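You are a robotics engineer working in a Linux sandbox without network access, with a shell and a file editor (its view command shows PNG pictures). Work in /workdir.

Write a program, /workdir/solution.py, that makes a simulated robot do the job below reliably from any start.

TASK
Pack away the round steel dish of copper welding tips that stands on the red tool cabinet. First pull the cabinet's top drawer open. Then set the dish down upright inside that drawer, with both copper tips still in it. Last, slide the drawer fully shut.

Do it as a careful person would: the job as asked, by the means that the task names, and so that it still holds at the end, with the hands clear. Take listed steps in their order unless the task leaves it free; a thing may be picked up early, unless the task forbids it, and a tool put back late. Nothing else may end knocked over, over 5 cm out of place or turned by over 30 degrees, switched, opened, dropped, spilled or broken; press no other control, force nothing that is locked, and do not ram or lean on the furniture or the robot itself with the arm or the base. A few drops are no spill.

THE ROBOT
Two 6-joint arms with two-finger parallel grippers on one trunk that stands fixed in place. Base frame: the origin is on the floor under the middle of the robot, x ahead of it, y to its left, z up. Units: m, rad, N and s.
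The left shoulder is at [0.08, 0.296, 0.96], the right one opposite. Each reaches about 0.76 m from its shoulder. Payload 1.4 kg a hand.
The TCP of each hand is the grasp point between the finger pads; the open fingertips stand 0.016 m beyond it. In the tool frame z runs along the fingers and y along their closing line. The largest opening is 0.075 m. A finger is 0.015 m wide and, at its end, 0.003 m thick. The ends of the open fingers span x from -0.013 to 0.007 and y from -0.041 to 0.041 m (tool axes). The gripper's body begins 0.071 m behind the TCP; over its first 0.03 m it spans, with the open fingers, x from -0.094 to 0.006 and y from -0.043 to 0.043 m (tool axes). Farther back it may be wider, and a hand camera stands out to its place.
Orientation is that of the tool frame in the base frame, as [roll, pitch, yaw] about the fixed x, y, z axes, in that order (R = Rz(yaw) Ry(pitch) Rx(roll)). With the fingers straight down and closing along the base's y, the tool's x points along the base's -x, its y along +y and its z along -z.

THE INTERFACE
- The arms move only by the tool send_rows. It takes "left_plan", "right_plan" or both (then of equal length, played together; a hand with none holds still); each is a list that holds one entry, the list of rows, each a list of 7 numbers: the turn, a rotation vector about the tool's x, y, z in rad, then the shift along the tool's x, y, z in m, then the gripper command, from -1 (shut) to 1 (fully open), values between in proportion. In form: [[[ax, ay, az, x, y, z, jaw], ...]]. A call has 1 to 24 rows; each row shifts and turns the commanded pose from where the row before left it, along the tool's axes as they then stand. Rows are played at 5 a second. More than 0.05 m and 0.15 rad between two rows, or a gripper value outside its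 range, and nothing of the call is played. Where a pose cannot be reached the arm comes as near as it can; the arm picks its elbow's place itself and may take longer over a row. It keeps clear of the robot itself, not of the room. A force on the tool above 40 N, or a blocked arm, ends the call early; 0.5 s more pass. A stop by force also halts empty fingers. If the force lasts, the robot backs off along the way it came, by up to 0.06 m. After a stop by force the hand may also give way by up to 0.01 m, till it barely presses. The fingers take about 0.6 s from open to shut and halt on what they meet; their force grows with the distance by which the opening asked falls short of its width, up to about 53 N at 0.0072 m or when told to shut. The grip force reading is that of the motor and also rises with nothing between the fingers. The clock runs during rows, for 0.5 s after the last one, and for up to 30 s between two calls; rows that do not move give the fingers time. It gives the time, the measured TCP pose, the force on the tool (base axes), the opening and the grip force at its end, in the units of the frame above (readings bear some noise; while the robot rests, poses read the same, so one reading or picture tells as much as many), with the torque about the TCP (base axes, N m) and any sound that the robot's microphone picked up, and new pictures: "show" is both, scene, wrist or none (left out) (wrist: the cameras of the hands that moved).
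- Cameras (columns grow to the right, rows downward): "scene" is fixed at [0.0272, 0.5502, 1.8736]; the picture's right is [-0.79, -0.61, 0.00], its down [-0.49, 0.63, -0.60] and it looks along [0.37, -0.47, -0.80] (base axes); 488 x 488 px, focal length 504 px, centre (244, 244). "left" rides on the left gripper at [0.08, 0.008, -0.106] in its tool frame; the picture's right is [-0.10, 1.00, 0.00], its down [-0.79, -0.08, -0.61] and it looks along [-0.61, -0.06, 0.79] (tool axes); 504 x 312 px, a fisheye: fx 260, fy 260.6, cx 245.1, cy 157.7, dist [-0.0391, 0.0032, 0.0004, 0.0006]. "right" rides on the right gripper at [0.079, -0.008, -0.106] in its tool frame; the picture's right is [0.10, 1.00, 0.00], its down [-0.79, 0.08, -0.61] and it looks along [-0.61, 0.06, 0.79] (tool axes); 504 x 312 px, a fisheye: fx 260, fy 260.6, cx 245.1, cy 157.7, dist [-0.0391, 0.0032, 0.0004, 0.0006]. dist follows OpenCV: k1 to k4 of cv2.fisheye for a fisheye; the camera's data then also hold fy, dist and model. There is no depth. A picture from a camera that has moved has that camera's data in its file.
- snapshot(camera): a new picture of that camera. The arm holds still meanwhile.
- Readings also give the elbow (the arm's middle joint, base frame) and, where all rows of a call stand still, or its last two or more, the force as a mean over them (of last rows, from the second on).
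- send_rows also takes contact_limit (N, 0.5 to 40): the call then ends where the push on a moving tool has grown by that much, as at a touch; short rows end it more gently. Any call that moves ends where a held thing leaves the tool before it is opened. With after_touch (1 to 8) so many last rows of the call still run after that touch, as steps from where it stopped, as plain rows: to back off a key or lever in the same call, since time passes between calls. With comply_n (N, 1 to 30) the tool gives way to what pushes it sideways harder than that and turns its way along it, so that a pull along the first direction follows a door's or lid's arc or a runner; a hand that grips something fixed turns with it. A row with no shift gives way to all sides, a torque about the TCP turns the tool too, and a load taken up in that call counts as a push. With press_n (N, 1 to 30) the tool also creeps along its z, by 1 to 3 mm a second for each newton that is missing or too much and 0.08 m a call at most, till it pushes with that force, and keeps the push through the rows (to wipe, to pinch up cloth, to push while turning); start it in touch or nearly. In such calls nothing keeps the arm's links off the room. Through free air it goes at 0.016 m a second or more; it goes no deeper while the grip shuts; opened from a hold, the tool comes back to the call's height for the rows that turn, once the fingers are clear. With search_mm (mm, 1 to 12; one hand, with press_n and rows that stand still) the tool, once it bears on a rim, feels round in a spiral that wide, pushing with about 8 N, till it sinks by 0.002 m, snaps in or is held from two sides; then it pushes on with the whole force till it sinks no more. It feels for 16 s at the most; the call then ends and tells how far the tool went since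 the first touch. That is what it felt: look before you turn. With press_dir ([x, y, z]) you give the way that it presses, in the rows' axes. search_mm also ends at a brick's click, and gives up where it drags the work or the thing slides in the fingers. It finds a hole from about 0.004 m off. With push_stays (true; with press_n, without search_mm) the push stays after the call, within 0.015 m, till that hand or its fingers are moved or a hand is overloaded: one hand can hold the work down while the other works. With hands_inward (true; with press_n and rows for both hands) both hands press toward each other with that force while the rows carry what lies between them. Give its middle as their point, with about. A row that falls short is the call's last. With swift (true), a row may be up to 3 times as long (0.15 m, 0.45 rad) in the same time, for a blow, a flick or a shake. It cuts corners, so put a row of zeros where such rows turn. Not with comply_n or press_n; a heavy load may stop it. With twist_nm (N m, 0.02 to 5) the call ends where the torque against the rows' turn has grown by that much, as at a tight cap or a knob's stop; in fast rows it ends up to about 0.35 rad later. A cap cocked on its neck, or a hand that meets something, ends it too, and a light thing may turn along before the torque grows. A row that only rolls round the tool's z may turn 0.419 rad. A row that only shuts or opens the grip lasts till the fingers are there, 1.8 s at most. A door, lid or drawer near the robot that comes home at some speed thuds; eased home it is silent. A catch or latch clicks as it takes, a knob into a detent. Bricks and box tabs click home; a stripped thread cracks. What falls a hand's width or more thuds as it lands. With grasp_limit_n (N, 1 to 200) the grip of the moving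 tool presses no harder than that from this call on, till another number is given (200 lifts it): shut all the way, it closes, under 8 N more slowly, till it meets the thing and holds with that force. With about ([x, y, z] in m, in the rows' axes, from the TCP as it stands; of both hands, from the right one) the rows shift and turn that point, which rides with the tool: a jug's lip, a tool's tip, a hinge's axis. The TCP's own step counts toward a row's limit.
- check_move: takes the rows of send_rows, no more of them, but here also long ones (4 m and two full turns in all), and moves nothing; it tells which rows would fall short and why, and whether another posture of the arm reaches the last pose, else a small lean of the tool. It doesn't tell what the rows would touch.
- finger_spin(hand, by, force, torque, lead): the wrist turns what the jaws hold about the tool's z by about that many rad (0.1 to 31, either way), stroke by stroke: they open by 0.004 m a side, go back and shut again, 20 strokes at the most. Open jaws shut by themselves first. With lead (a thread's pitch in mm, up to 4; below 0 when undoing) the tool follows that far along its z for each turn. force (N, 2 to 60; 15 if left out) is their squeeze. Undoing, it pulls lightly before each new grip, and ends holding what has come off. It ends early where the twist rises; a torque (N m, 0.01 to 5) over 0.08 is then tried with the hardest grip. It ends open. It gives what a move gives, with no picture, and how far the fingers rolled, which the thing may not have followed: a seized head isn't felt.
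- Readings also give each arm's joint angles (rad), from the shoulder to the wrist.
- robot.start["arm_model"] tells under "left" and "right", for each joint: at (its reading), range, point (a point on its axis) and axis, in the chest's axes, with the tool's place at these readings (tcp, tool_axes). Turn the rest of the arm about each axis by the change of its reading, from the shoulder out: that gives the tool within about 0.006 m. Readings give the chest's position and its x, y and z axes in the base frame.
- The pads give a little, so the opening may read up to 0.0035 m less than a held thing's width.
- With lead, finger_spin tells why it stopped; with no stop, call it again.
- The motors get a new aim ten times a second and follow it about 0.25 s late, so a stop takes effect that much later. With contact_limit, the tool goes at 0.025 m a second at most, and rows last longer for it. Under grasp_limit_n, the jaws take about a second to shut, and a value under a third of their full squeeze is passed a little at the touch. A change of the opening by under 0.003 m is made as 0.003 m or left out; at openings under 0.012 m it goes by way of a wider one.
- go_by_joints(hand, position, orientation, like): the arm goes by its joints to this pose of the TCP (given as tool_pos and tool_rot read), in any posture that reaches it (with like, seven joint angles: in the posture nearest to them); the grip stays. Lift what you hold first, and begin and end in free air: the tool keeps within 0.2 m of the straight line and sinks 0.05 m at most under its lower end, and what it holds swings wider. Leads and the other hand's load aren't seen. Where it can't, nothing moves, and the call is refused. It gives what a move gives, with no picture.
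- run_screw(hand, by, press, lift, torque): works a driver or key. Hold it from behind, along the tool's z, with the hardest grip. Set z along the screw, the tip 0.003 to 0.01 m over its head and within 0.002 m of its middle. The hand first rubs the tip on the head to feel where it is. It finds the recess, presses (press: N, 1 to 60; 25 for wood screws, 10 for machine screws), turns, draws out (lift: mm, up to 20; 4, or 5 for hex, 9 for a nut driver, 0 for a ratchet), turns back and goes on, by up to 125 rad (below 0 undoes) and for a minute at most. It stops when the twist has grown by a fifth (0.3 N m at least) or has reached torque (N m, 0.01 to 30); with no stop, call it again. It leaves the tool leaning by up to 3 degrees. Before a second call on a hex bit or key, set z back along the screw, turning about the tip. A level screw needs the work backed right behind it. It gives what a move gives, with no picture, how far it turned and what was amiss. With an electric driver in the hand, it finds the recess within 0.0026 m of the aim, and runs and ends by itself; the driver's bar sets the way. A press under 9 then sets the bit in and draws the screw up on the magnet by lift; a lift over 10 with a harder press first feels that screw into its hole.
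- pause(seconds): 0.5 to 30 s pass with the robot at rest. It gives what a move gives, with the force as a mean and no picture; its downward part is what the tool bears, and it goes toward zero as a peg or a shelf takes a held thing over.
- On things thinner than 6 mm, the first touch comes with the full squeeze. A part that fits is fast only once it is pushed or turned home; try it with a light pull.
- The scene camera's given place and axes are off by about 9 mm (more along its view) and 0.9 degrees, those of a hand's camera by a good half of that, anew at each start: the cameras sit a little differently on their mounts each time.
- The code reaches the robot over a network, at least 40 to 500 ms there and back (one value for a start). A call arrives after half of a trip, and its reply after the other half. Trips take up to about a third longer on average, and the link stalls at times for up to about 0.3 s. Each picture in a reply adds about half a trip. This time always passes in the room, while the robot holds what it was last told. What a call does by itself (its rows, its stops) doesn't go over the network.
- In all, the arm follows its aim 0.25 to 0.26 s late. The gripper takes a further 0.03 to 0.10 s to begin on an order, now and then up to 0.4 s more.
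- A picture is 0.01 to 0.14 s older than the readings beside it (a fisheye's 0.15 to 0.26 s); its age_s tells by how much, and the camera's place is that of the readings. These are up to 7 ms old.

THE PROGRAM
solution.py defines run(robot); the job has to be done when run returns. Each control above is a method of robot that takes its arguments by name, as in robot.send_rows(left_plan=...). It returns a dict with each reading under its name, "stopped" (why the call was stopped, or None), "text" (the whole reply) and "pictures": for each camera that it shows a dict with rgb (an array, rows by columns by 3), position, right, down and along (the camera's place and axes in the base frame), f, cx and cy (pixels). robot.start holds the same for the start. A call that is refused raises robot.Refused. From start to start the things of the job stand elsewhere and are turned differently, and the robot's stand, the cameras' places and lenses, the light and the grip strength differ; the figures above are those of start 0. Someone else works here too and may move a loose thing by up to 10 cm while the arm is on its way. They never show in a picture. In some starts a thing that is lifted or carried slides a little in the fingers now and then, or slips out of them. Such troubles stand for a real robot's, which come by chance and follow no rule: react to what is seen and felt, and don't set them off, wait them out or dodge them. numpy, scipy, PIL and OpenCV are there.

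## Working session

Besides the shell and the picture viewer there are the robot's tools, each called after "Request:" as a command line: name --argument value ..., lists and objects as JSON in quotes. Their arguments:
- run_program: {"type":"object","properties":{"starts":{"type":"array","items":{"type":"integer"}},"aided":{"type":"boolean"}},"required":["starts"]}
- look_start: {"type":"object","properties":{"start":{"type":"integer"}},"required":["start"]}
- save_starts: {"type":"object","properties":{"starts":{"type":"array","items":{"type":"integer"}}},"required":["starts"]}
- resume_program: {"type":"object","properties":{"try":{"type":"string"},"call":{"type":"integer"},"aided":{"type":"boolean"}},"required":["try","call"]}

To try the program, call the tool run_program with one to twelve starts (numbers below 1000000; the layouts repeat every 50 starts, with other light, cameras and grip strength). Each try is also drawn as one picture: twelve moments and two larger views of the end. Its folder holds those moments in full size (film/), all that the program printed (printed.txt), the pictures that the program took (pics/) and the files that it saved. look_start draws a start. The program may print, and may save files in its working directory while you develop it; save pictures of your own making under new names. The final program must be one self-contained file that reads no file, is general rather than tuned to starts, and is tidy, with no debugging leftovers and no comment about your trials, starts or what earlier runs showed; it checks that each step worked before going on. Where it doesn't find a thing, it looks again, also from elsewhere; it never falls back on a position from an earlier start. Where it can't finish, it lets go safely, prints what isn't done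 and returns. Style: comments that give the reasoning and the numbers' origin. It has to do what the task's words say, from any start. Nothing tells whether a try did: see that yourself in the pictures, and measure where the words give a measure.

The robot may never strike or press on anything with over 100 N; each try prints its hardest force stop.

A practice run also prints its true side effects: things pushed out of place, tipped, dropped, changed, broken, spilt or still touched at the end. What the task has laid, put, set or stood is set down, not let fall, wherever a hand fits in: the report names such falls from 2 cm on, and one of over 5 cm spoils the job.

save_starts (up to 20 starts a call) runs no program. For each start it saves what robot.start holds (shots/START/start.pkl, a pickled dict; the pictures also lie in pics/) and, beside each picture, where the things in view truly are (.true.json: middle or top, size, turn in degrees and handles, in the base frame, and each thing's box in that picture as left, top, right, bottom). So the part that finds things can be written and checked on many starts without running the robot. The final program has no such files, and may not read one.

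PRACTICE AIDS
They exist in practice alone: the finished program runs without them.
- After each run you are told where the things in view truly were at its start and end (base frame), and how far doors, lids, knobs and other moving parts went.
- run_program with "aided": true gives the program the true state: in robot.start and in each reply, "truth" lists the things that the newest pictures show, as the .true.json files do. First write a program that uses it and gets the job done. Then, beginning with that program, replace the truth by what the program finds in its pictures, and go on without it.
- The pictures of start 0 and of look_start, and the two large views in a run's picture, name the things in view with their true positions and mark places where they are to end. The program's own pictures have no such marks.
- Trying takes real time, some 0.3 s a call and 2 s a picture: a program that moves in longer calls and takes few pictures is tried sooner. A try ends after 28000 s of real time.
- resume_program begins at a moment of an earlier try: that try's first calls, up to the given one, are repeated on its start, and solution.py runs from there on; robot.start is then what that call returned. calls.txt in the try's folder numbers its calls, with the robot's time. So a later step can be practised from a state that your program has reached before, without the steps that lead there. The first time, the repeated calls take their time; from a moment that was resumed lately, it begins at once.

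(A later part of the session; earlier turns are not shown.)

Request:
run_program --starts '[5]' --aided true

```text
start 5: the program ran to its end; ended at 93 s after 73 calls; force stops 2, the hardest at 46 N; side effects: tip was pushed out of place; picture: runs/008_start5/film.png
truly, at the start (base frame, m): top tool cabinet drawer middle [0.673, 0.277, 0.872], slid to 0.0 (shut 0.0, open 0.375); steel parts dish middle [0.636, 0.241, 0.981], turned -45.0 degrees; sanding block middle [0.516, 0.403, 0.975], turned 45.0 degrees; new contact tip middle [0.622, 0.255, 0.977], turned -45.0 degrees; new contact tip middle [0.65, 0.227, 0.977], turned -45.0 degrees; vice handle middle [0.698, -0.532, 0.928], turned to 0.0 degrees (shut 0.0, open 8640.0); second tool cabinet drawer middle [0.673, 0.277, 0.779], slid to 0.0 (shut 0.0, open 0.375); third tool cabinet drawer middle [0.673, 0.277, 0.685], slid to 0.0 (shut 0.0, open 0.375); vice jaw middle [0.821, -0.409, 0.912], slid to 0.0 (shut 0.0, open 0.096)
truly, at the end (base frame, m): top tool cabinet drawer middle [0.673, 0.277, 0.872], slid to 0.0 (shut 0.0, open 0.375); steel parts dish middle [0.687, 0.289, 0.873], turned -66.0 degrees; new contact tip middle [0.703, 0.28, 0.87], turned -65.0 degrees; second tool cabinet drawer middle [0.673, 0.277, 0.779], slid to 0.0 (shut 0.0, open 0.375); new contact tip middle [0.679, 0.309, 0.869], turned -66.0 degrees; sanding block middle [0.516, 0.403, 0.975], turned 45.0 degrees; third tool cabinet drawer middle [0.673, 0.277, 0.685], slid to 0.0 (shut 0.0, open 0.375); fourth tool cabinet drawer middle [0.673, 0.277, 0.592], slid to 0.0 (shut 0.0, open 0.375); ink pad middle [0.869, 0.375, 0.966], turned -45.0 degrees; rubber stamp middle [0.975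, 0.298, 0.999], turned -45.0 degrees
truly, parts that move: top tool cabinet drawer slides from 0 (shut) to 375 (open) mm: 0 at the start, 0 to 277.6 on the way, 0 at the end; vice handle turns from 0 (shut) to 8640 (open) degrees: 0 at the start, 0 to 0 on the way, 0 at the end; second tool cabinet drawer slides from 0 (shut) to 375 (open) mm: 0 at the start, 0 to 0 on the way, 0 at the end; third tool cabinet drawer slides from 0 (shut) to 375 (open) mm: 0 at the start, 0 to 0 on the way, 0 at the end; vice jaw slides from 0 (shut) to 96 (open) mm: 0 at the start, 0 to 0 on the way, 0 at the end; fourth tool cabinet drawer slides from 0 (shut) to 375 (open) mm: 0 at the start, 0 to 0 on the way, 0 at the end
 w5.7 g51 sl 30 
   . l t68 d [ 0  0 -4] at [-142   51  899] F [-1 -1  0] w5.7 g51 sl 30 
   . l t69 d [ 0  0 -4] at [-141   51  894] F [-3  4 -2] w5.7 g51 sl 30 
   . l t70 d [ 0  0 -4] at [-141   50  892] F [-2  1  0] w5.7 g51 sl 30 
   . l t71 d [ 0  0 -4] at [-141   51  888] F [-2  0 -1] w5.7 g51 sl 30 
   . l t72 d [ 0  0 -4] at [-141   51  885] F [-1  0  0] w5.7 g51 sl 30 
TRUTH open 0.2776 dish [-95  -1 874] 1  tip [-88  19 870]   tip [-91 -18 870] 
   . l t73 d [0 0 0] at [-140   44  889] F [-1  0  0] w19.8 g0 sl 30 
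   . l t74 d [-4 19 46] at [-142   59  932] F [-1  0 -4] w19.8 g0 sl 31 
   . l t75 d [0 0 0] at [-142   59  932] F [-1 -1 -3] w19.8 g0 sl 31 
TRUTH open 0.2776 dish [-95  -1 873] 0  tip [-87  18 870]   tip [-91 -18 870] 
locate #15 left True 133 rot [-3.  -1.9 -4.1] pos [-7 -5  5] mount [-2.7 -0.1 -0.3]
fit_dish #15 [  87 -185  958] tilt [ 0.4 -1.4] support 0.29
fit_dish #15 [-97  -3 851] tilt [-0.2  0.2] support 0.45
   . l t78 d [  7  53 169] at [-136  113 1104] F [-2  0 -5] w19.8 g0 sl 32 
   . r t85 d [258   0   0] at [ -18 -181  913] F [-9  2  1] w27.0 g51 sl 42 
   . r t86 d [6 0 0] at [ -12 -181  914] F [-9  3  1] w27.0 g51 sl 42 
slid (0.02,) None 0.0202
right hand stopped: stopped in row 4 (right hand): the force on the tool passed its limit at 46 N (the readings are from after the stop); the commanded pose is now the measured one
   . r t88 d [30  0  0] at [   9 -181  915] F [ 8 -4  0] w26.6 g51 sl 42 ['heard: click', 'stops so far: 1, the hardest at 46 N', 'stopped in row 4 (right hand): the force on the tool passed its limit at 46 N (the readings are from after the stop); the commanded pose is now the measured one']
right hand stopped: stopped in row 3 (right hand): the force on the tool passed its limit at 40 N (the readings are from after the stop); the commanded pose is now the measured one
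   . r t89 d [10  0  0] at [   9 -181  915] F [0 0 0] w26.2 g52 sl 43 ['stops so far: 2, the hardest at 46 N', 'stopped in row 3 (right hand): the force on the tool passed its limit at 40 N (the readings are from after the stop); the commanded pose is now the measured one']
slid (-0.01,) None -0.0001
   . r t90 d [0 0 0] at [   8 -182  913] F [-4  0  0] w74.5 g0 sl 42 ['stops so far: 2, the hardest at 46 N']
   . r t92 d [-49 -10   5] at [ -38 -190  908] F [ 7 -1 -3] w74.5 g0 sl 42 ['stops so far: 2, the hardest at 46 N']
   . r t92 d [-3 -1 11] at [ -41 -190  916] F [ 6 -1 -2] w74.5 g0 sl 42 ['stops so far: 2, the hardest at 46 N']
```

```bash
cd /workdir; cat runs/008*/printed.txt | cut -c1-200; python3 vis.py 008 3 1
```

```text
TRUTH open 0.0000 dish [112   1 981] 0  tip [112  21 977]   tip [112 -19 977] 
fit_dish #0 [111   1 960] tilt [-0. -0.] support 0.47
   . l t4 d [ 42 -66 173] at [ -89  185 1057] F [-2  2 -5] w75.0 g0 sl 73 
   . r t6 d [-13  13 177] at [-456 -200 1063] F [ 3 -1  1] w75.0 g0 sl 72 
plan_pull 0.278 right [   8 -180  912] z [ 97.5  17.2 -13.9] y -1.0
   . r t11 d [ 390    7 -140] at [ -66 -192  924] F [-6  2  2] w75.0 g0 sl 40 
   . r t12 d [0 0 0] at [ -66 -192  924] F [-4  2  1] w75.0 g0 sl 39 
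TRUTH open 0.0000 dish [112   1 981] 0  tip [112 -19 977]   tip [112  21 977] 
locate #3 right True 192 rot [1.5 1.5 1.5] pos [ -2 -13 -13] mount [ 2.1  0.5 -1.3]
   . r t14 d [37 18  6] at [ -30 -187  923] F [-8  3  3] w75.0 g0 sl 39 
   . r t14 d [0 0 0] at [ -29 -186  923] F [-6  3  0] w75.0 g0 sl 39 
locate #4 right True 118 rot [1.1 1.2 1.3] pos [ -2 -12 -14] mount [ 2.1  0.5 -1.2]
   . r t16 d [ 37   6 -10] at [   8 -182  914] F [-4  1 -1] w75.0 g0 sl 40 
   . r t18 d [0 0 0] at [   8 -181  914] F [-6  1  0] w27.2 g52 sl 40 
   . r t24 d [-278    0    0] at [-269 -186  909] F [ 5 -5 -2] w27.0 g51 sl 24 
   . r t25 d [-1  0  0] at [-269 -186  909] F [ 6 -5 -4] w27.0 g51 sl 24 
slid (np.float64(0.278),) None 0.2777
plan_pick ('left', 'r68.0 z34.0 az150 flare18.0 twist-0.0 slant10.0 roll1')
   . l t30 d [ 131 -132   -7] at [  40   50 1061] F [-6  6 -5] w75.0 g0 sl 17 
   . l t31 d [0 0 0] at [  40   50 1061] F [-3  4 -3] w75.0 g0 sl 17 
TRUTH open 0.2771 dish [112   1 981] 0  tip [112  21 977]   tip [112 -19 977] 
locate #5 left True 138 rot [-2.7 -2.4 -4. ] pos [-4 -2  9] mount [-2.7 -0.1 -0.3]
fit_dish #5 [110   2 962] tilt [-0.5  0.2] support 0.53
fit_dish #5 [ -7 -16 852] tilt [ 0.2 -0. ] support 0.12
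   . l t33 d [0 0 0] at [  36   48 1070] F [-3  3 -2] w33.4 g0 sl 17 
   . l t34 d [  9  -2 -41] at [  44   46 1033] F [1 0 2] w33.4 g0 sl 14 
   . l t35 d [ 1  0 -4] at [  45   46 1028] F [-2  2  0] w33.4 g0 sl 14 
   . l t36 d [0 0 0] at [  45   46 1028] F [-2  2 -1] w33.4 g0 sl 14 
TRUTH open 0.2773 dish [112   1 981] 0  tip [112  21 977]   tip [112 -19 977] 
locate #6 left True 111 rot [-2.9 -2.4 -4.1] pos [-3 -2  6] mount [-2.7 -0.1 -0.3]
fit_dish #6 [111   2 960] tilt [-0.5  0.2] support 0.60
fit_dish #6 [-30 183 853] tilt [ 0.1 -0.4] support 0.16
   . l t38 d [  6 -10 -31] at [ 54  39 996] F [-5  5 -1] w33.4 g0 sl 13 
   . l t39 d [-2 -2 -2] at [ 54  36 994] F [1 0 2] w33.4 g0 sl 13 
   . l t40 d [-2  0 -1] at [ 51  35 991] F [-3  5 -2] w33.4 g0 sl 13 
   . l t41 d [1 1 2] at [ 52  36 989] F [-5  5 -3] w33.4 g0 sl 13 
   . l t42 d [-1  0  4] at [ 52  36 991] F [ 3 -3  2] w33.4 g0 sl 14 
   . l t42 d [0 0 3] at [ 52  37 993] F [-4  3 -2] w33.4 g0 sl 14 
   . l t43 d [0 0 0] at [ 52  37 993] F [-2  3 -2] w33.4 g0 sl 14 
TRUTH open 0.2776 dish [112   1 981] 0  tip [112  21 977]   tip [112 -19 977] 
locate #7 left True 85 rot [-2.9 -2.2 -4.1] pos [-3 -2  7] mount [-2.7 -0.1 -0.3]
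fit_dish #7 [111   3 959] tilt [-0.3  0.2] support 0.53
fit_dish #7 [-47 179 852] tilt [0.3 0.2] support 0.12
   . l t45 d [0 0 0] at [ 52  37 995] F [-3  2 -2] w12.5 g0 sl 13 
   . l t46 d [0 0 0] at [ 52  35 996] F [-1  0  0] w5.9 g51 sl 13 
   . l t47 d [0 0 0] at [ 52  35 996] F [0 0 0] w5.9 g51 sl 13 
TRUTH open 0.2776 dish [117   4 983] 3  tip [114  25 979]   tip [128 -11 980] 
fit_dish #8 [115   4 961] tilt [0.7 3.2] support 0.47
held r69.1 z35.8 az149 flare16.9 twist-6.5 slant9.1 roll1
   . l t49 d [ 0  0 25] at [  44   44 1007] F [-10   9  -9] w5.7 g51 sl 12 
   . l t50 d [  9 -10  14] at [  53   36 1016] F [ 7 -8  1] w5.7 g51 sl 13 
   . l t50 d [ 0 -1  5] at [  52   34 1015] F [  9 -10   2] w5.7 g50 sl 13 
   . l t51 d [0 0 6] at [  53   35 1018] F [ 4 -4 -1] w5.7 g51 sl 14 
   . l t52 d [0 0 0] at [  53   35 1018] F [ 5 -5 -2] w5.7 g51 sl 14 
TRUTH open 0.2776 dish [ 117    6 1001] 4  tip [114  26 997]   tip [129  -8 997] 
fit_dish #9 [115   5 981] tilt [2.9 2.2] support 0.44
held r69.9 z35.5 az150 flare19.3 twist-7.3 slant9.2 roll1
   . l t56 d [-195   19    3] at [-139   58 1019] F [ 4 -5 -1] w5.7 g52 sl 29 
   . l t57 d [-3 -4  2] at [-142   58 1022] F [-2  4 -5] w5.7 g52 sl 29 
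   . l t58 d [0 0 0] at [-142   58 1022] F [-1  3 -5] w5.7 g51 sl 29 
TRUTH open 0.2776 dish [ -98    4 1007] 0  tip [ -91   24 1004]   tip [ -94  -13 1004] 
locate #11 left True 155 rot [-3.  -1.7 -3.8] pos [-5 -4  3] mount [-2.7 -0.1 -0.3]
   . l t60 d [   3   -2 -112] at [-140   44  915] F [ 0 -2 -1] w5.7 g52 sl 29 
   . l t61 d [-2 10 -7] at [-144   54  901] F [ 1 -3 -2] w5.7 g51 sl 29 
   . l t62 d [2 0 6] at [-143   54  903] F [ 0  0 -4] w5.7 g51 sl 30 
   . l t63 d [0 0 0] at [-143   54  904] F [ 1 -3 -4] w5.7 g51 sl 30 
TRUTH open 0.2776 dish [-98   2 890] 1  tip [-91  23 887]   tip [-94 -15 886] 
locate #12 left True 49 rot [-3.1 -1.5 -4.4] pos [-6 -5  4] mount [-2.7 -0.1 -0.3]
   . l t64 d [0 0 0] at [-144   54  904] F [ 0 -3 -4] w5.7 g50 sl 30 
fit_dish #13 [-98   0 867] tilt [-0.  -0.3] support 0.42
held r70.7 z37.5 az150 flare19.0 twist-7.8 slant9.8 roll1
   . l t66 d [ 0  0 -4] at [-143   52  904] F [ 2 -3 -3] w5.7 g51 sl 30 
   . l t66 d [ 0  0 -4] at [-143   53  901] F [ 0 -3 -2] w5.7 g51 sl 29 
   . l t67 d [ 0  0 -4] at [-143   52  900] F [-2  3 -3] w5.7 g51 sl 30 
   . l t68 d [ 0  0 -4] at [-142   51  899] F [-1 -1  0] w5.7 g51 sl 30 
   . l t69 d [ 0  0 -4] at [-141   51  894] F [-3  4 -2] w5.7 g51 sl 30 
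   . l t70 d [ 0  0 -4] at [-141   50  892] F [-2  1  0] w5.7 g51 sl 30 
   . l t71 d [ 0  0 -4] at [-141   51  888] F [-2  0 -1] w5.7 g51 sl 30 
   . l t72 d [ 0  0 -4] at [-141   51  885] F [-1  0  0] w5.7 g51 sl 30 
TRUTH open 0.2776 dish [-95  -1 874] 1  tip [-88  19 870]   tip [-91 -18 870] 
   . l t73 d [0 0 0] at [-140   44  889] F [-1  0  0] w19.8 g0 sl 30 
   . l t74 d [-4 19 46] at [-142   59  932] F [-1  0 -4] w19.8 g0 sl 31 
   . l t75 d [0 0 0] at [-142   59  932] F [-1 -1 -3] w19.8 g0 sl 31 
TRUTH open 0.2776 dish [-95  -1 873] 0  tip [-87  18 870]   tip [-91 -18 870] 
locate #15 left True 133 rot [-3.  -1.9 -4.1] pos [-7 -5  5] mount [-2.7 -0.1 -0.3]
fit_dish #15 [  87 -185  958] tilt [ 0.4 -1.4] support 0.29
fit_dish #15 [-97  -3 851] tilt [-0.2  0.2] support 0.45
   . l t78 d [  7  53 169] at [-136  113 1104] F [-2  0 -5] w19.8 g0 sl 32 
   . r t85 d [258   0   0] at [ -18 -181  913] F [-9  2  1] w27.0 g51 sl 42 
   . r t86 d [6 0 0] at [ -12 -181  914] F [-9  3  1] w27.0 g51 sl 42 
slid (0.02,) None 0.0202
right hand stopped: stopped in row 4 (right hand): the force on the tool passed its limit at 46 N (the readings are from after the stop); the commanded pose is now the measured one
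   . r t88 d [30  0  0] at [   9 -181  915] F [ 8 -4  0] w26.6 g51 sl 42 ['heard: click', 'stops so far: 1, the hardest at 46 N', 'stopped in row 4 (right hand): the force on the tool passed its limit
right hand stopped: stopped in row 3 (right hand): the force on the tool passed its limit at 40 N (the readings are from after the stop); the commanded pose is now the measured one
   . r t89 d [10  0  0] at [   9 -181  915] F [0 0 0] w26.2 g52 sl 43 ['stops so far: 2, the hardest at 46 N', 'stopped in row 3 (right hand): the force on the tool passed its limit at 40 N (the readi
slid (-0.01,) None -0.0001
   . r t90 d [0 0 0] at [   8 -182  913] F [-4  0  0] w74.5 g0 sl 42 ['stops so far: 2, the hardest at 46 N']
   . r t92 d [-49 -10   5] at [ -38 -190  908] F [ 7 -1 -3] w74.5 g0 sl 42 ['stops so far: 2, the hardest at 46 N']
   . r t92 d [-3 -1 11] at [ -41 -190  916] F [ 6 -1 -2] w74.5 g0 sl 42 ['stops so far: 2, the hardest at 46 N']
```

```bash
cd /workdir && cat mk.sh && cat src/p1_base.py && cat src/p2_vision.py
```

```text
cd /workdir; cat src/p1_base.py src/p2_vision.py src/p3_arm.py src/p4_job.py > solution.py; [ "$1" = final ] || cat src/p9_debug.py >> solution.py; python3 -c "import solution"
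"""Pack the steel dish of copper tips away in the top drawer of the red tool cabinet.

The scene camera finds the cabinet and the dish. One hand pinches the drawer's pull from above
and below and draws it out. The hand that reaches the dish best pinches its wall, carries it low
over the drawer and sets it down by feel. Then the drawer is eased shut.

The hands lie up to 2 cm and 6 degrees from where they are read, so before each fine move the
hand's own camera measures its pose against the cabinet's edges.

Places are given in the cabinet's frame: the origin is on the floor under the middle of the shut
top pull, u runs into the cabinet, v along its front to the left, z up. Units: m, rad, N.
"""
import itertools

import cv2
import numpy as np
from scipy.optimize import least_squares
from scipy.spatial.transform import Rotation

U, V, UP = np.eye(3)

# The cabinet's build, measured by fitting boxes to its edges in pictures from many sides.
FRONT, BACK, HALF_WIDTH = 0.033, 0.490, 0.339
MAT_Z, LIP_Z, LIP_WIDTH = 0.960, 0.966, 0.0077
PULL_FRONT, PULL_HALF_LENGTH = -0.002, 0.290
PULL_BOTTOM, PULL_TOP = 0.9005, 0.9237
PULL_Z = (PULL_BOTTOM + PULL_TOP) / 2
DRAWER_PITCH = 0.0935                       # from one pull to the next
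PANEL_BACK, PANEL_HALF_WIDTH = 0.050, 0.315  # the drawer's red front panel
PANEL_BOTTOM, PANEL_TOP = 0.835, 0.926
DRAWER_FLOOR, DRAWER_HALF_WIDTH = 0.852, 0.300
SLOT_TOP = 0.930                            # upper edge of the hole that the drawer runs in
BLOCK_HEIGHT = 0.030                        # the cork sanding block that shares the mat

# The dish, measured the same way; heights count from the underside of its foot.
RIM_RADIUS, RIM_Z = 0.0735, 0.0405
BOWL_RADIUS, BOWL_Z = 0.060, 0.014
WALL_FLARE = np.radians(18)

FULL_OPENING = 0.075


class Trouble(Exception):
    """A step cannot be finished; the message says why."""


def unit(vector):
    vector = np.asarray(vector, float)
    return vector / np.maximum(np.linalg.norm(vector, axis=-1, keepdims=True), 1e-12)


def turn(rotation_vector):
    return Rotation.from_rotvec(np.array(rotation_vector, float)).as_matrix()


def turn_of(rotation):
    return Rotation.from_matrix(np.array(rotation)).as_rotvec()


def pose(rotation=np.eye(3), position=np.zeros(3)):
    """4x4 poses; like the helpers below it also takes whole stacks of them."""
    result = np.zeros(np.broadcast_shapes(np.shape(rotation)[:-2], np.shape(position)[:-1]) + (4, 4))
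    result[..., :3, :3], result[..., :3, 3], result[..., 3, 3] = rotation, position, 1
    return result


def inverse(frame):
    back = np.swapaxes(frame[..., :3, :3], -1, -2)
    return pose(back, -(back @ frame[..., :3, 3:])[..., 0])


def shifted(frame, offset):
    return pose(position=offset) @ frame


def backed_off(tool, distance):
    """The tool drawn back along its fingers."""
    return tool @ pose(position=[0, 0, -distance])


def transform(frame, points):
    return np.asarray(points) @ np.swapaxes(frame[..., :3, :3], -1, -2) + frame[..., None, :3, 3]


def nudged(frame, change, pivot):
    """The frame turned about the pivot by change[:3], then shifted by change[3:]."""
    rotation = turn(change[..., :3])
    return pose(rotation, pivot - rotation @ pivot + change[..., 3:]) @ frame


def combinations(*choices):
    """Every combination of the choices, as one flat array for each."""
    return [grid.ravel() for grid in np.meshgrid(*choices, indexing="ij")]


def ramp(value, low, high):
    return np.clip((value - low) / (high - low), 0, 1)


def ring(radius, height, count):
    """Points on a level circle, and the circle's direction at each."""
    angle = np.linspace(0, 2 * np.pi, count, endpoint=False)
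    outward = np.c_[np.cos(angle), np.sin(angle), 0 * angle]
    return outward * radius + UP * height, np.cross(UP, outward)


def box(u, v, z):
    """An upright box as its lowest and highest corner."""
    return np.sort([u, v, z], axis=1).T


# ---------------------------------------------------------------------------------------------
# Seeing
# ---------------------------------------------------------------------------------------------

def redness(rgb):
    """Over 0.15 for the cabinet's paint, lit or shaded; about 0 for grey, beige, cork and orange."""
    red, green, blue = np.moveaxis(rgb, -1, 0)
    return (red - green - np.abs(green - blue)) / (red + green + blue + 30)


class View:
    """A picture with its lens. `pose` is the camera's; it starts as given, in the base frame."""

    def __init__(self, picture):
        self.rgb = np.asarray(picture["rgb"], np.float32)
        self.focal = np.array([picture["f"], picture.get("fy", picture["f"])])
        self.centre = np.array([picture["cx"], picture["cy"]]) - 0.5
        self.fisheye = np.asarray(picture["dist"]) if picture.get("model") == "fisheye" else None
        axes = np.c_[picture["right"], picture["down"], picture["along"]]
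        self.pose = pose(turn(turn_of(axes)), picture["position"])
        self.usable = np.zeros(self.rgb.shape[:2], np.float32)
        self.usable[3:-3, 3:-3] = 1
        if self.fisheye is not None:
            rows, columns = np.indices(self.usable.shape)      # black beyond about 1 rad
            self.usable *= np.hypot(columns - self.centre[0], rows - self.centre[1]) < 0.98 * self.focal[0]

    def project(self, points, camera=None):
        local = transform(inverse(self.pose if camera is None else camera), points)
        across, ahead = local[..., :2], local[..., 2:]
        if self.fisheye is None:
            return self.centre + self.focal * across / np.maximum(ahead, 1e-3)
        radius = np.linalg.norm(across, axis=-1, keepdims=True) + 1e-12
        angle = np.arctan2(radius, ahead)
        angle = angle * np.polyval([*self.fisheye[::-1], 1], angle ** 2)
        return self.centre + self.focal * across * angle / radius

    @staticmethod
    def sample(image, pixels):
        """The image's values at an array (rows, columns, 2) of pixels; zero outside it."""
        return cv2.remap(image, np.clip(pixels, -9, 9999).astype(np.float32), None, cv2.INTER_LINEAR)

    def shows(self, points):
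        return self.sample(self.usable, self.project(points)[None])[0] > 0.99

    def hide(self, points, border):
        """Leave out the part of the picture that the points span, and a border in pixels."""
        hull = cv2.convexHull(self.project(points).astype(np.int32))
        cv2.fillConvexPoly(self.usable, hull, 0)
        cv2.polylines(self.usable, [hull], True, 0, 2 * border)

    def edge_directions(self):
        """Each pixel's edge direction as a double angle, so that dark-to-light counts like
        light-to-dark (steel shows both). Its length levels off above the picture's grain, which
        makes it all but independent of exposure."""
        smooth = cv2.GaussianBlur(np.sqrt(self.rgb + 4), (0, 0), 0.7)
        dx, dy = cv2.Sobel(smooth, -1, 1, 0), cv2.Sobel(smooth, -1, 0, 1)
        xx, yy, xy = (dx * dx).sum(2), (dy * dy).sum(2), (dx * dy).sum(2)
        grain = 8 * np.percentile(xx + yy, 30) + 10
        return (np.dstack([xx - yy, 2 * xy]) * (self.usable / (xx + yy + grain))[..., None]).astype(np.float32)

    def edge_support(self, directions, points, tangents, cameras):
        """For each camera pose and point: 1 where an edge runs along the tangent, -1 across it."""
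        pixels = self.project(points, cameras)
        x, y = np.moveaxis(unit(self.project(points + 0.001 * tangents, cameras) - pixels), -1, 0)
        seen = self.sample(directions, pixels)
        return seen[..., 0] * (y * y - x * x) - seen[..., 1] * 2 * x * y


def climb(score, directions, spread, blurs):
    """The small change that scores best: each round tries many changes, then narrows in on the
    best tenth, with the edges blurred less from round to round."""
    noise = np.random.default_rng(0).normal(size=(len(blurs), 600, len(spread)))
    middle, shape = np.zeros(len(spread)), np.diag(spread)
    for blur, scatter in zip(blurs, noise):
        changes = middle + scatter @ shape.T
        scores = score(cv2.GaussianBlur(directions, (0, 0), blur), changes)
        best = np.argsort(-scores)[:60]
        middle = changes[best].mean(0)
        shape = np.linalg.cholesky(np.cov(changes[best].T) + 1e-12 * np.eye(len(spread)))
    return middle, scores[best].mean()


# The outline of one finger as its camera sees it, in tool axes, with y counted from the pad:
# the pad's slanted edge and the two straight stretches of the finger's back.
FINGER_EDGES = [([-0.016, 0, 0.006], [-0.0395, 0, -0.030]),
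                ([0.006, 0.0012, 0.012], [0.006, 0.005, -0.008]),
                ([0.006, 0.006, -0.014], [0.006, 0.017, -0.040])]
FINGER_CORNERS = [[0.006, 0, 0.016], [-0.010, 0, 0.015], [-0.075, 0, -0.080],
                  [0.006, 0.020, -0.042], [0.006, 0.023, -0.060], [-0.060, 0.023, -0.080]]


def on_finger(points, side, opening):
    return (np.asarray(points) + [0, opening / 2, 0]) * [1, side, 1]


def fit_camera_mount(view, directions, nominal):
    """Where a hand's camera sits on the tool (up to 1 cm off the given place), from the outline
    of the fully open fingers."""
    lines = np.array([np.linspace(*on_finger(edge, side, FULL_OPENING), 8)
                      for side in (-1, 1) for edge in FINGER_EDGES])
    tangents = np.repeat(unit(lines[:, -1] - lines[:, 0]), 8, axis=0)
    spread = np.array([0.004, 0.003, 0.005])

    def score(edges, shifts):
        support = view.edge_support(edges, lines.reshape(-1, 3), tangents, shifted(nominal, shifts))
        return support.mean(1) - 0.002 * ((shifts / spread) ** 2).sum(1)

    return shifted(nominal, climb(score, directions, spread, [2, 2, 1.5, 1.5, 1, 1, 1])[0])


def hide_gripper(view, tool, opening):
    for side in (-1, 1):
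        view.hide(transform(tool, on_finger(FINGER_CORNERS, side, opening)), 4)
    view.usable[int(0.75 * len(view.usable)):] = 0      # the finger rails fill the lowest quarter


OTHER, RED, MIRROR = range(3)


def cabinet_parts(opened):
    """The cabinet as boxes with their paint. Shaded steel mirrors the red, so it proves nothing."""
    width, depth, lip = (-HALF_WIDTH, HALF_WIDTH), (FRONT, BACK), (0.95, LIP_Z)
    inner = HALF_WIDTH - LIP_WIDTH
    parts = [(box(depth, width, (0.2, 0.955)), RED),
             (box((FRONT + LIP_WIDTH, BACK - LIP_WIDTH), (-inner, inner), (0.95, MAT_Z)), OTHER),
             (box((FRONT, FRONT + LIP_WIDTH), width, lip), RED),
             (box((BACK - LIP_WIDTH, BACK), width, lip), RED),
             (box(depth, (inner, HALF_WIDTH), lip), RED),
             (box(depth, (-inner, -HALF_WIDTH), lip), RED)]
    length = (-PULL_HALF_LENGTH, PULL_HALF_LENGTH)
    for offset, plate in ((opened * U, OTHER), (DRAWER_PITCH * UP, MIRROR), (2 * DRAWER_PITCH * UP, MIRROR)):
        parts += [(box((PULL_FRONT + 0.001, FRONT), length, (PULL_TOP - 0.003, PULL_TOP)) - offset, plate),
                  (box((PULL_FRONT, PULL_FRONT + 0.003), length, (PULL_BOTTOM, PULL_TOP)) - offset, OTHER)]
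    if opened > 0.03:
        panel = (-PANEL_HALF_WIDTH, PANEL_HALF_WIDTH)
        out = (PANEL_BACK - opened, FRONT)
        parts += [(box((FRONT, PANEL_BACK), panel, (PANEL_BOTTOM, PANEL_TOP)) - opened * U, RED),
                  (box((FRONT - 0.0005, FRONT), panel, (PANEL_BOTTOM, SLOT_TOP)), OTHER),
                  (box(out, panel, (PANEL_BOTTOM, PANEL_TOP - 0.001)), MIRROR)]
    boxes, paints = zip(*parts)
    return np.array(boxes), np.array(paints)


def first_hits(boxes, eye, rays):
    """How far each ray goes before it meets a box (inf if never), and which box that is."""
    with np.errstate(divide="ignore", invalid="ignore"):
        planes = (boxes - eye) / rays[:, None, None]
    enter, leave = planes.min(2).max(2), planes.max(2).min(2)
    enter = np.where((enter <= leave) & (enter > 0), enter, np.inf)
    return enter.min(1), enter.argmin(1)


def paint_edges(view, opened):
    """Points in view where the red paint should end, and the way to the red side in the picture."""
    boxes, paints = cabinet_parts(opened)
    points, tangents = [], []
    for (low, high), axis, corner in itertools.product(boxes, range(3), itertools.product((0, 1), (0, 1))):
        count = int((high - low)[axis] / 0.009)
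        if count > 1:
            share = np.insert(np.tile(corner, (count, 1)).astype(float), axis, (np.arange(count) + 0.5) / count, 1)
            points.append(low + share * (high - low))
            tangents.append(np.tile(np.eye(3)[axis], (count, 1)))
    points, tangents = np.vstack(points), np.vstack(tangents)
    eye = view.pose[:3, 3]
    rays = unit(points - eye)
    beside = unit(np.cross(rays, tangents))
    sides = []
    for sign in (1, -1):
        distance, part = first_hits(boxes, eye, rays + sign * 0.0003 * beside)
        sides.append(np.where(np.isfinite(distance), paints[part], OTHER))
    keep = (sides[0] + sides[1] == RED + OTHER) & view.shows(points)
    keep &= first_hits(boxes, eye, rays)[0] > np.linalg.norm(points - eye, axis=1) - 0.001
    points, tangents, to_red = points[keep], tangents[keep], (beside * (sides[0] - sides[1])[:, None])[keep]
    pixels = view.project(points)
    normals = unit(view.project(points + 0.001 * tangents) - pixels) @ [[0, 1], [-1, 0]]
    facing = ((view.project(points + 0.001 * to_red) - pixels) * normals).sum(1, keepdims=True)
    return points, normals * np.sign(facing)


def match_paint_edges(view, opened, reach):
    """Seek each expected edge within `reach` pixels; gives points, normals and the pixels found."""
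    points, normals = paint_edges(view, opened)
    if not len(points):
        return points, normals, normals
    steps = np.arange(-reach - 2, reach + 2.1, 0.25)
    across = view.project(points)[:, None] + steps[:, None] * normals[:, None]
    colours = view.sample(view.rgb, across)
    red, usable = np.clip(redness(colours), 0, 0.25), view.sample(view.usable, across)
    # Redness 2 pixels to either side says that it is the edge, the colour's slope says where.
    is_edge = ramp(red[:, 16:] - red[:, :-16], 0.05, 0.13) * (red[:, :-16] < 0.1) * usable[:, 16:] * usable[:, :-16]
    strength = is_edge * np.linalg.norm(colours[:, 11:-5] - colours[:, 5:-11], axis=2)
    found = strength.max(1) > 4
    pixels = across[np.arange(len(points)), 8 + strength.argmax(1)]
    return points[found], normals[found], pixels[found]


def fit_to_cabinet(view, opened, pivot, doubt, reaches):
    """Correct view.pose till the cabinet's edges lie on the picture's. `doubt` is how far off it
    may be (three turns about the pivot, three shifts). Gives the number of points that agree."""
    # A seventh unknown takes up the pixel or so by which blur spreads the red.
    guess, change, doubt, agreeing = view.pose, np.zeros(7), np.r_[doubt, 0.5], 0
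    for reach in reaches:
        points, normals, pixels = match_paint_edges(view, opened, reach)
        if len(points) < 8:
            view.pose = guess
            return 0
        tolerance = max(reach / 5, 0.7)

        def misses(change):
            return ((view.project(points, nudged(guess, change[:6], pivot)) - pixels) * normals).sum(1) - change[6]

        def costs(change):
            # Far misses are other things' edges and count for little. Neighbours on an edge err
            # together, so four of them weigh as one.
            miss = misses(change) / tolerance
            return np.r_[np.sign(miss) * np.sqrt(np.log1p(miss ** 2) / 4), change / doubt]

        change = least_squares(costs, change, x_scale=doubt, max_nfev=40).x
        view.pose = nudged(guess, change[:6], pivot)
        agreeing = int((np.abs(misses(change)) < 1.2).sum())
    return agreeing


def level_grid(us, vs, z):
    return np.dstack([*np.meshgrid(us, vs, indexing="ij"), np.full((len(us), len(vs)), z)])


def find_cabinet(view):
    """The cabinet's pose in the base frame, or None; leaves view.pose in the cabinet's frame.

    Its top is a thin red frame round a dark mat, with the bright pull on the robot's side."""
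    cell = 0.006
    grey = view.rgb.mean(2) / np.percentile(view.rgb.mean(2), 90)
    red = ramp(redness(view.rgb), 0.06, 0.2).astype(np.float32)
    dark = ((1 - ramp(grey, 0.5, 0.7)) * (1 - red) - 0.6).astype(np.float32)
    bright = (ramp(grey, 0.4, 0.9) - 0.5).astype(np.float32)

    u, v, _ = np.moveaxis(level_grid(np.arange(-0.012, 0.5, cell), np.arange(-0.348, 0.35, cell), 0), -1, 0)
    inset = np.minimum(np.minimum(u - FRONT, BACK - u), HALF_WIDTH - np.abs(v))
    frame = 1.0 * (np.abs(inset - 0.004) < 0.009) - (np.abs(inset - 0.028) < 0.009)
    pull = (np.abs(u - 0.009) < 0.009) & (np.abs(v) < PULL_HALF_LENGTH)
    patterns = [(red, LIP_Z, frame), (dark, LIP_Z, 0.05 * (inset > 0.015)), (bright, PULL_TOP, 0.5 * pull)]

    us, vs = np.arange(0.15, 1.5, cell), np.arange(-1.1, 1.1, cell)     # all that the arms can reach
    guesses = []
    for yaw in np.radians(np.arange(-120, 121, 2.5)):
        heading = pose(turn(yaw * UP))
        pixels = {z: view.project(level_grid(us, vs, z), inverse(heading) @ view.pose) for z in (LIP_Z, PULL_TOP)}
        score = sum(cv2.matchTemplate(view.sample(image, pixels[z]), pattern.astype(np.float32), cv2.TM_CCORR)
                    for image, z, pattern in patterns)
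        row, column = np.unravel_index(score.argmax(), score.shape)
        guesses.append((score.max(), heading @ pose(position=[us[row] - u[0, 0], vs[column] - v[0, 0], 0])))
    given = view.pose
    view.pose = inverse(max(guesses, key=lambda guess: guess[0])[1]) @ given
    # The given tilt and height are trusted: often only one corner shows, which tells neither.
    if fit_to_cabinet(view, 0, view.pose[:3, 3], np.array([0.005, 0.005, 0.04, 0.03, 0.03, 0.002]), [12, 8, 5, 3]) < 45:
        return None
    heading = turn(turn_of(given[:3, :3] @ view.pose[:3, :3].T) * UP)
    return pose(heading, (given[:3, 3] - heading @ view.pose[:3, 3]) * [1, 1, 0])


def dish_support(view, directions, dishes):
    """How well the edges of the rim and of the bowl's floor show for each of the dish poses."""
    cameras = inverse(dishes) @ view.pose
    rim, rim_tangents = ring(RIM_RADIUS, RIM_Z, 48)
    floor, floor_tangents = ring(BOWL_RADIUS, BOWL_Z, 24)
    sight = cameras[:, None, :3, 3] - floor
    over_rim = floor + sight * (RIM_Z - BOWL_Z) / np.maximum(sight[..., 2:], 1e-3)
    in_sight = np.linalg.norm(over_rim[..., :2], axis=-1) < RIM_RADIUS - 0.003
    return (view.edge_support(directions, rim, rim_tangents, cameras).sum(1)
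            + (view.edge_support(directions, floor, floor_tangents, cameras) * in_sight).sum(1)) / 60


def fit_dish(view, guess, doubt, pivot=None):
    """The dish's pose near a guess that is off by about `doubt`, and how well its edges show."""
    pivot = guess[:3, 3] if pivot is None else pivot
    doubt = np.asarray(doubt)

    def score(edges, changes):
        return dish_support(view, edges, nudged(guess, changes, pivot)) - 0.004 * ((changes / doubt) ** 2).sum(1)

    blur = view.focal[0] * doubt[3:].max() / np.linalg.norm(view.pose[:3, 3] - guess[:3, 3]) / 2
    change, support = climb(score, view.edge_directions(), doubt, np.geomspace(np.clip(blur, 1, 5), 1, 12))
    return nudged(guess, change, pivot), support


def seek_dish(view, u_range, v_range, z):
    """The pose within the ranges at which a dish standing at height z shows best."""
    spots = level_grid(np.arange(*u_range, 0.004), np.arange(*v_range, 0.004), z)
    distance = np.linalg.norm(view.pose[:3, 3] - spots.mean((0, 1)))
    directions = cv2.GaussianBlur(view.edge_directions(), (0, 0), np.clip(view.focal[0] * 0.002 / distance, 1, 3))
    scores = np.array([dish_support(view, directions, pose(position=row)) for row in spots])
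    return pose(position=spots.reshape(-1, 3)[scores.argmax()])
```

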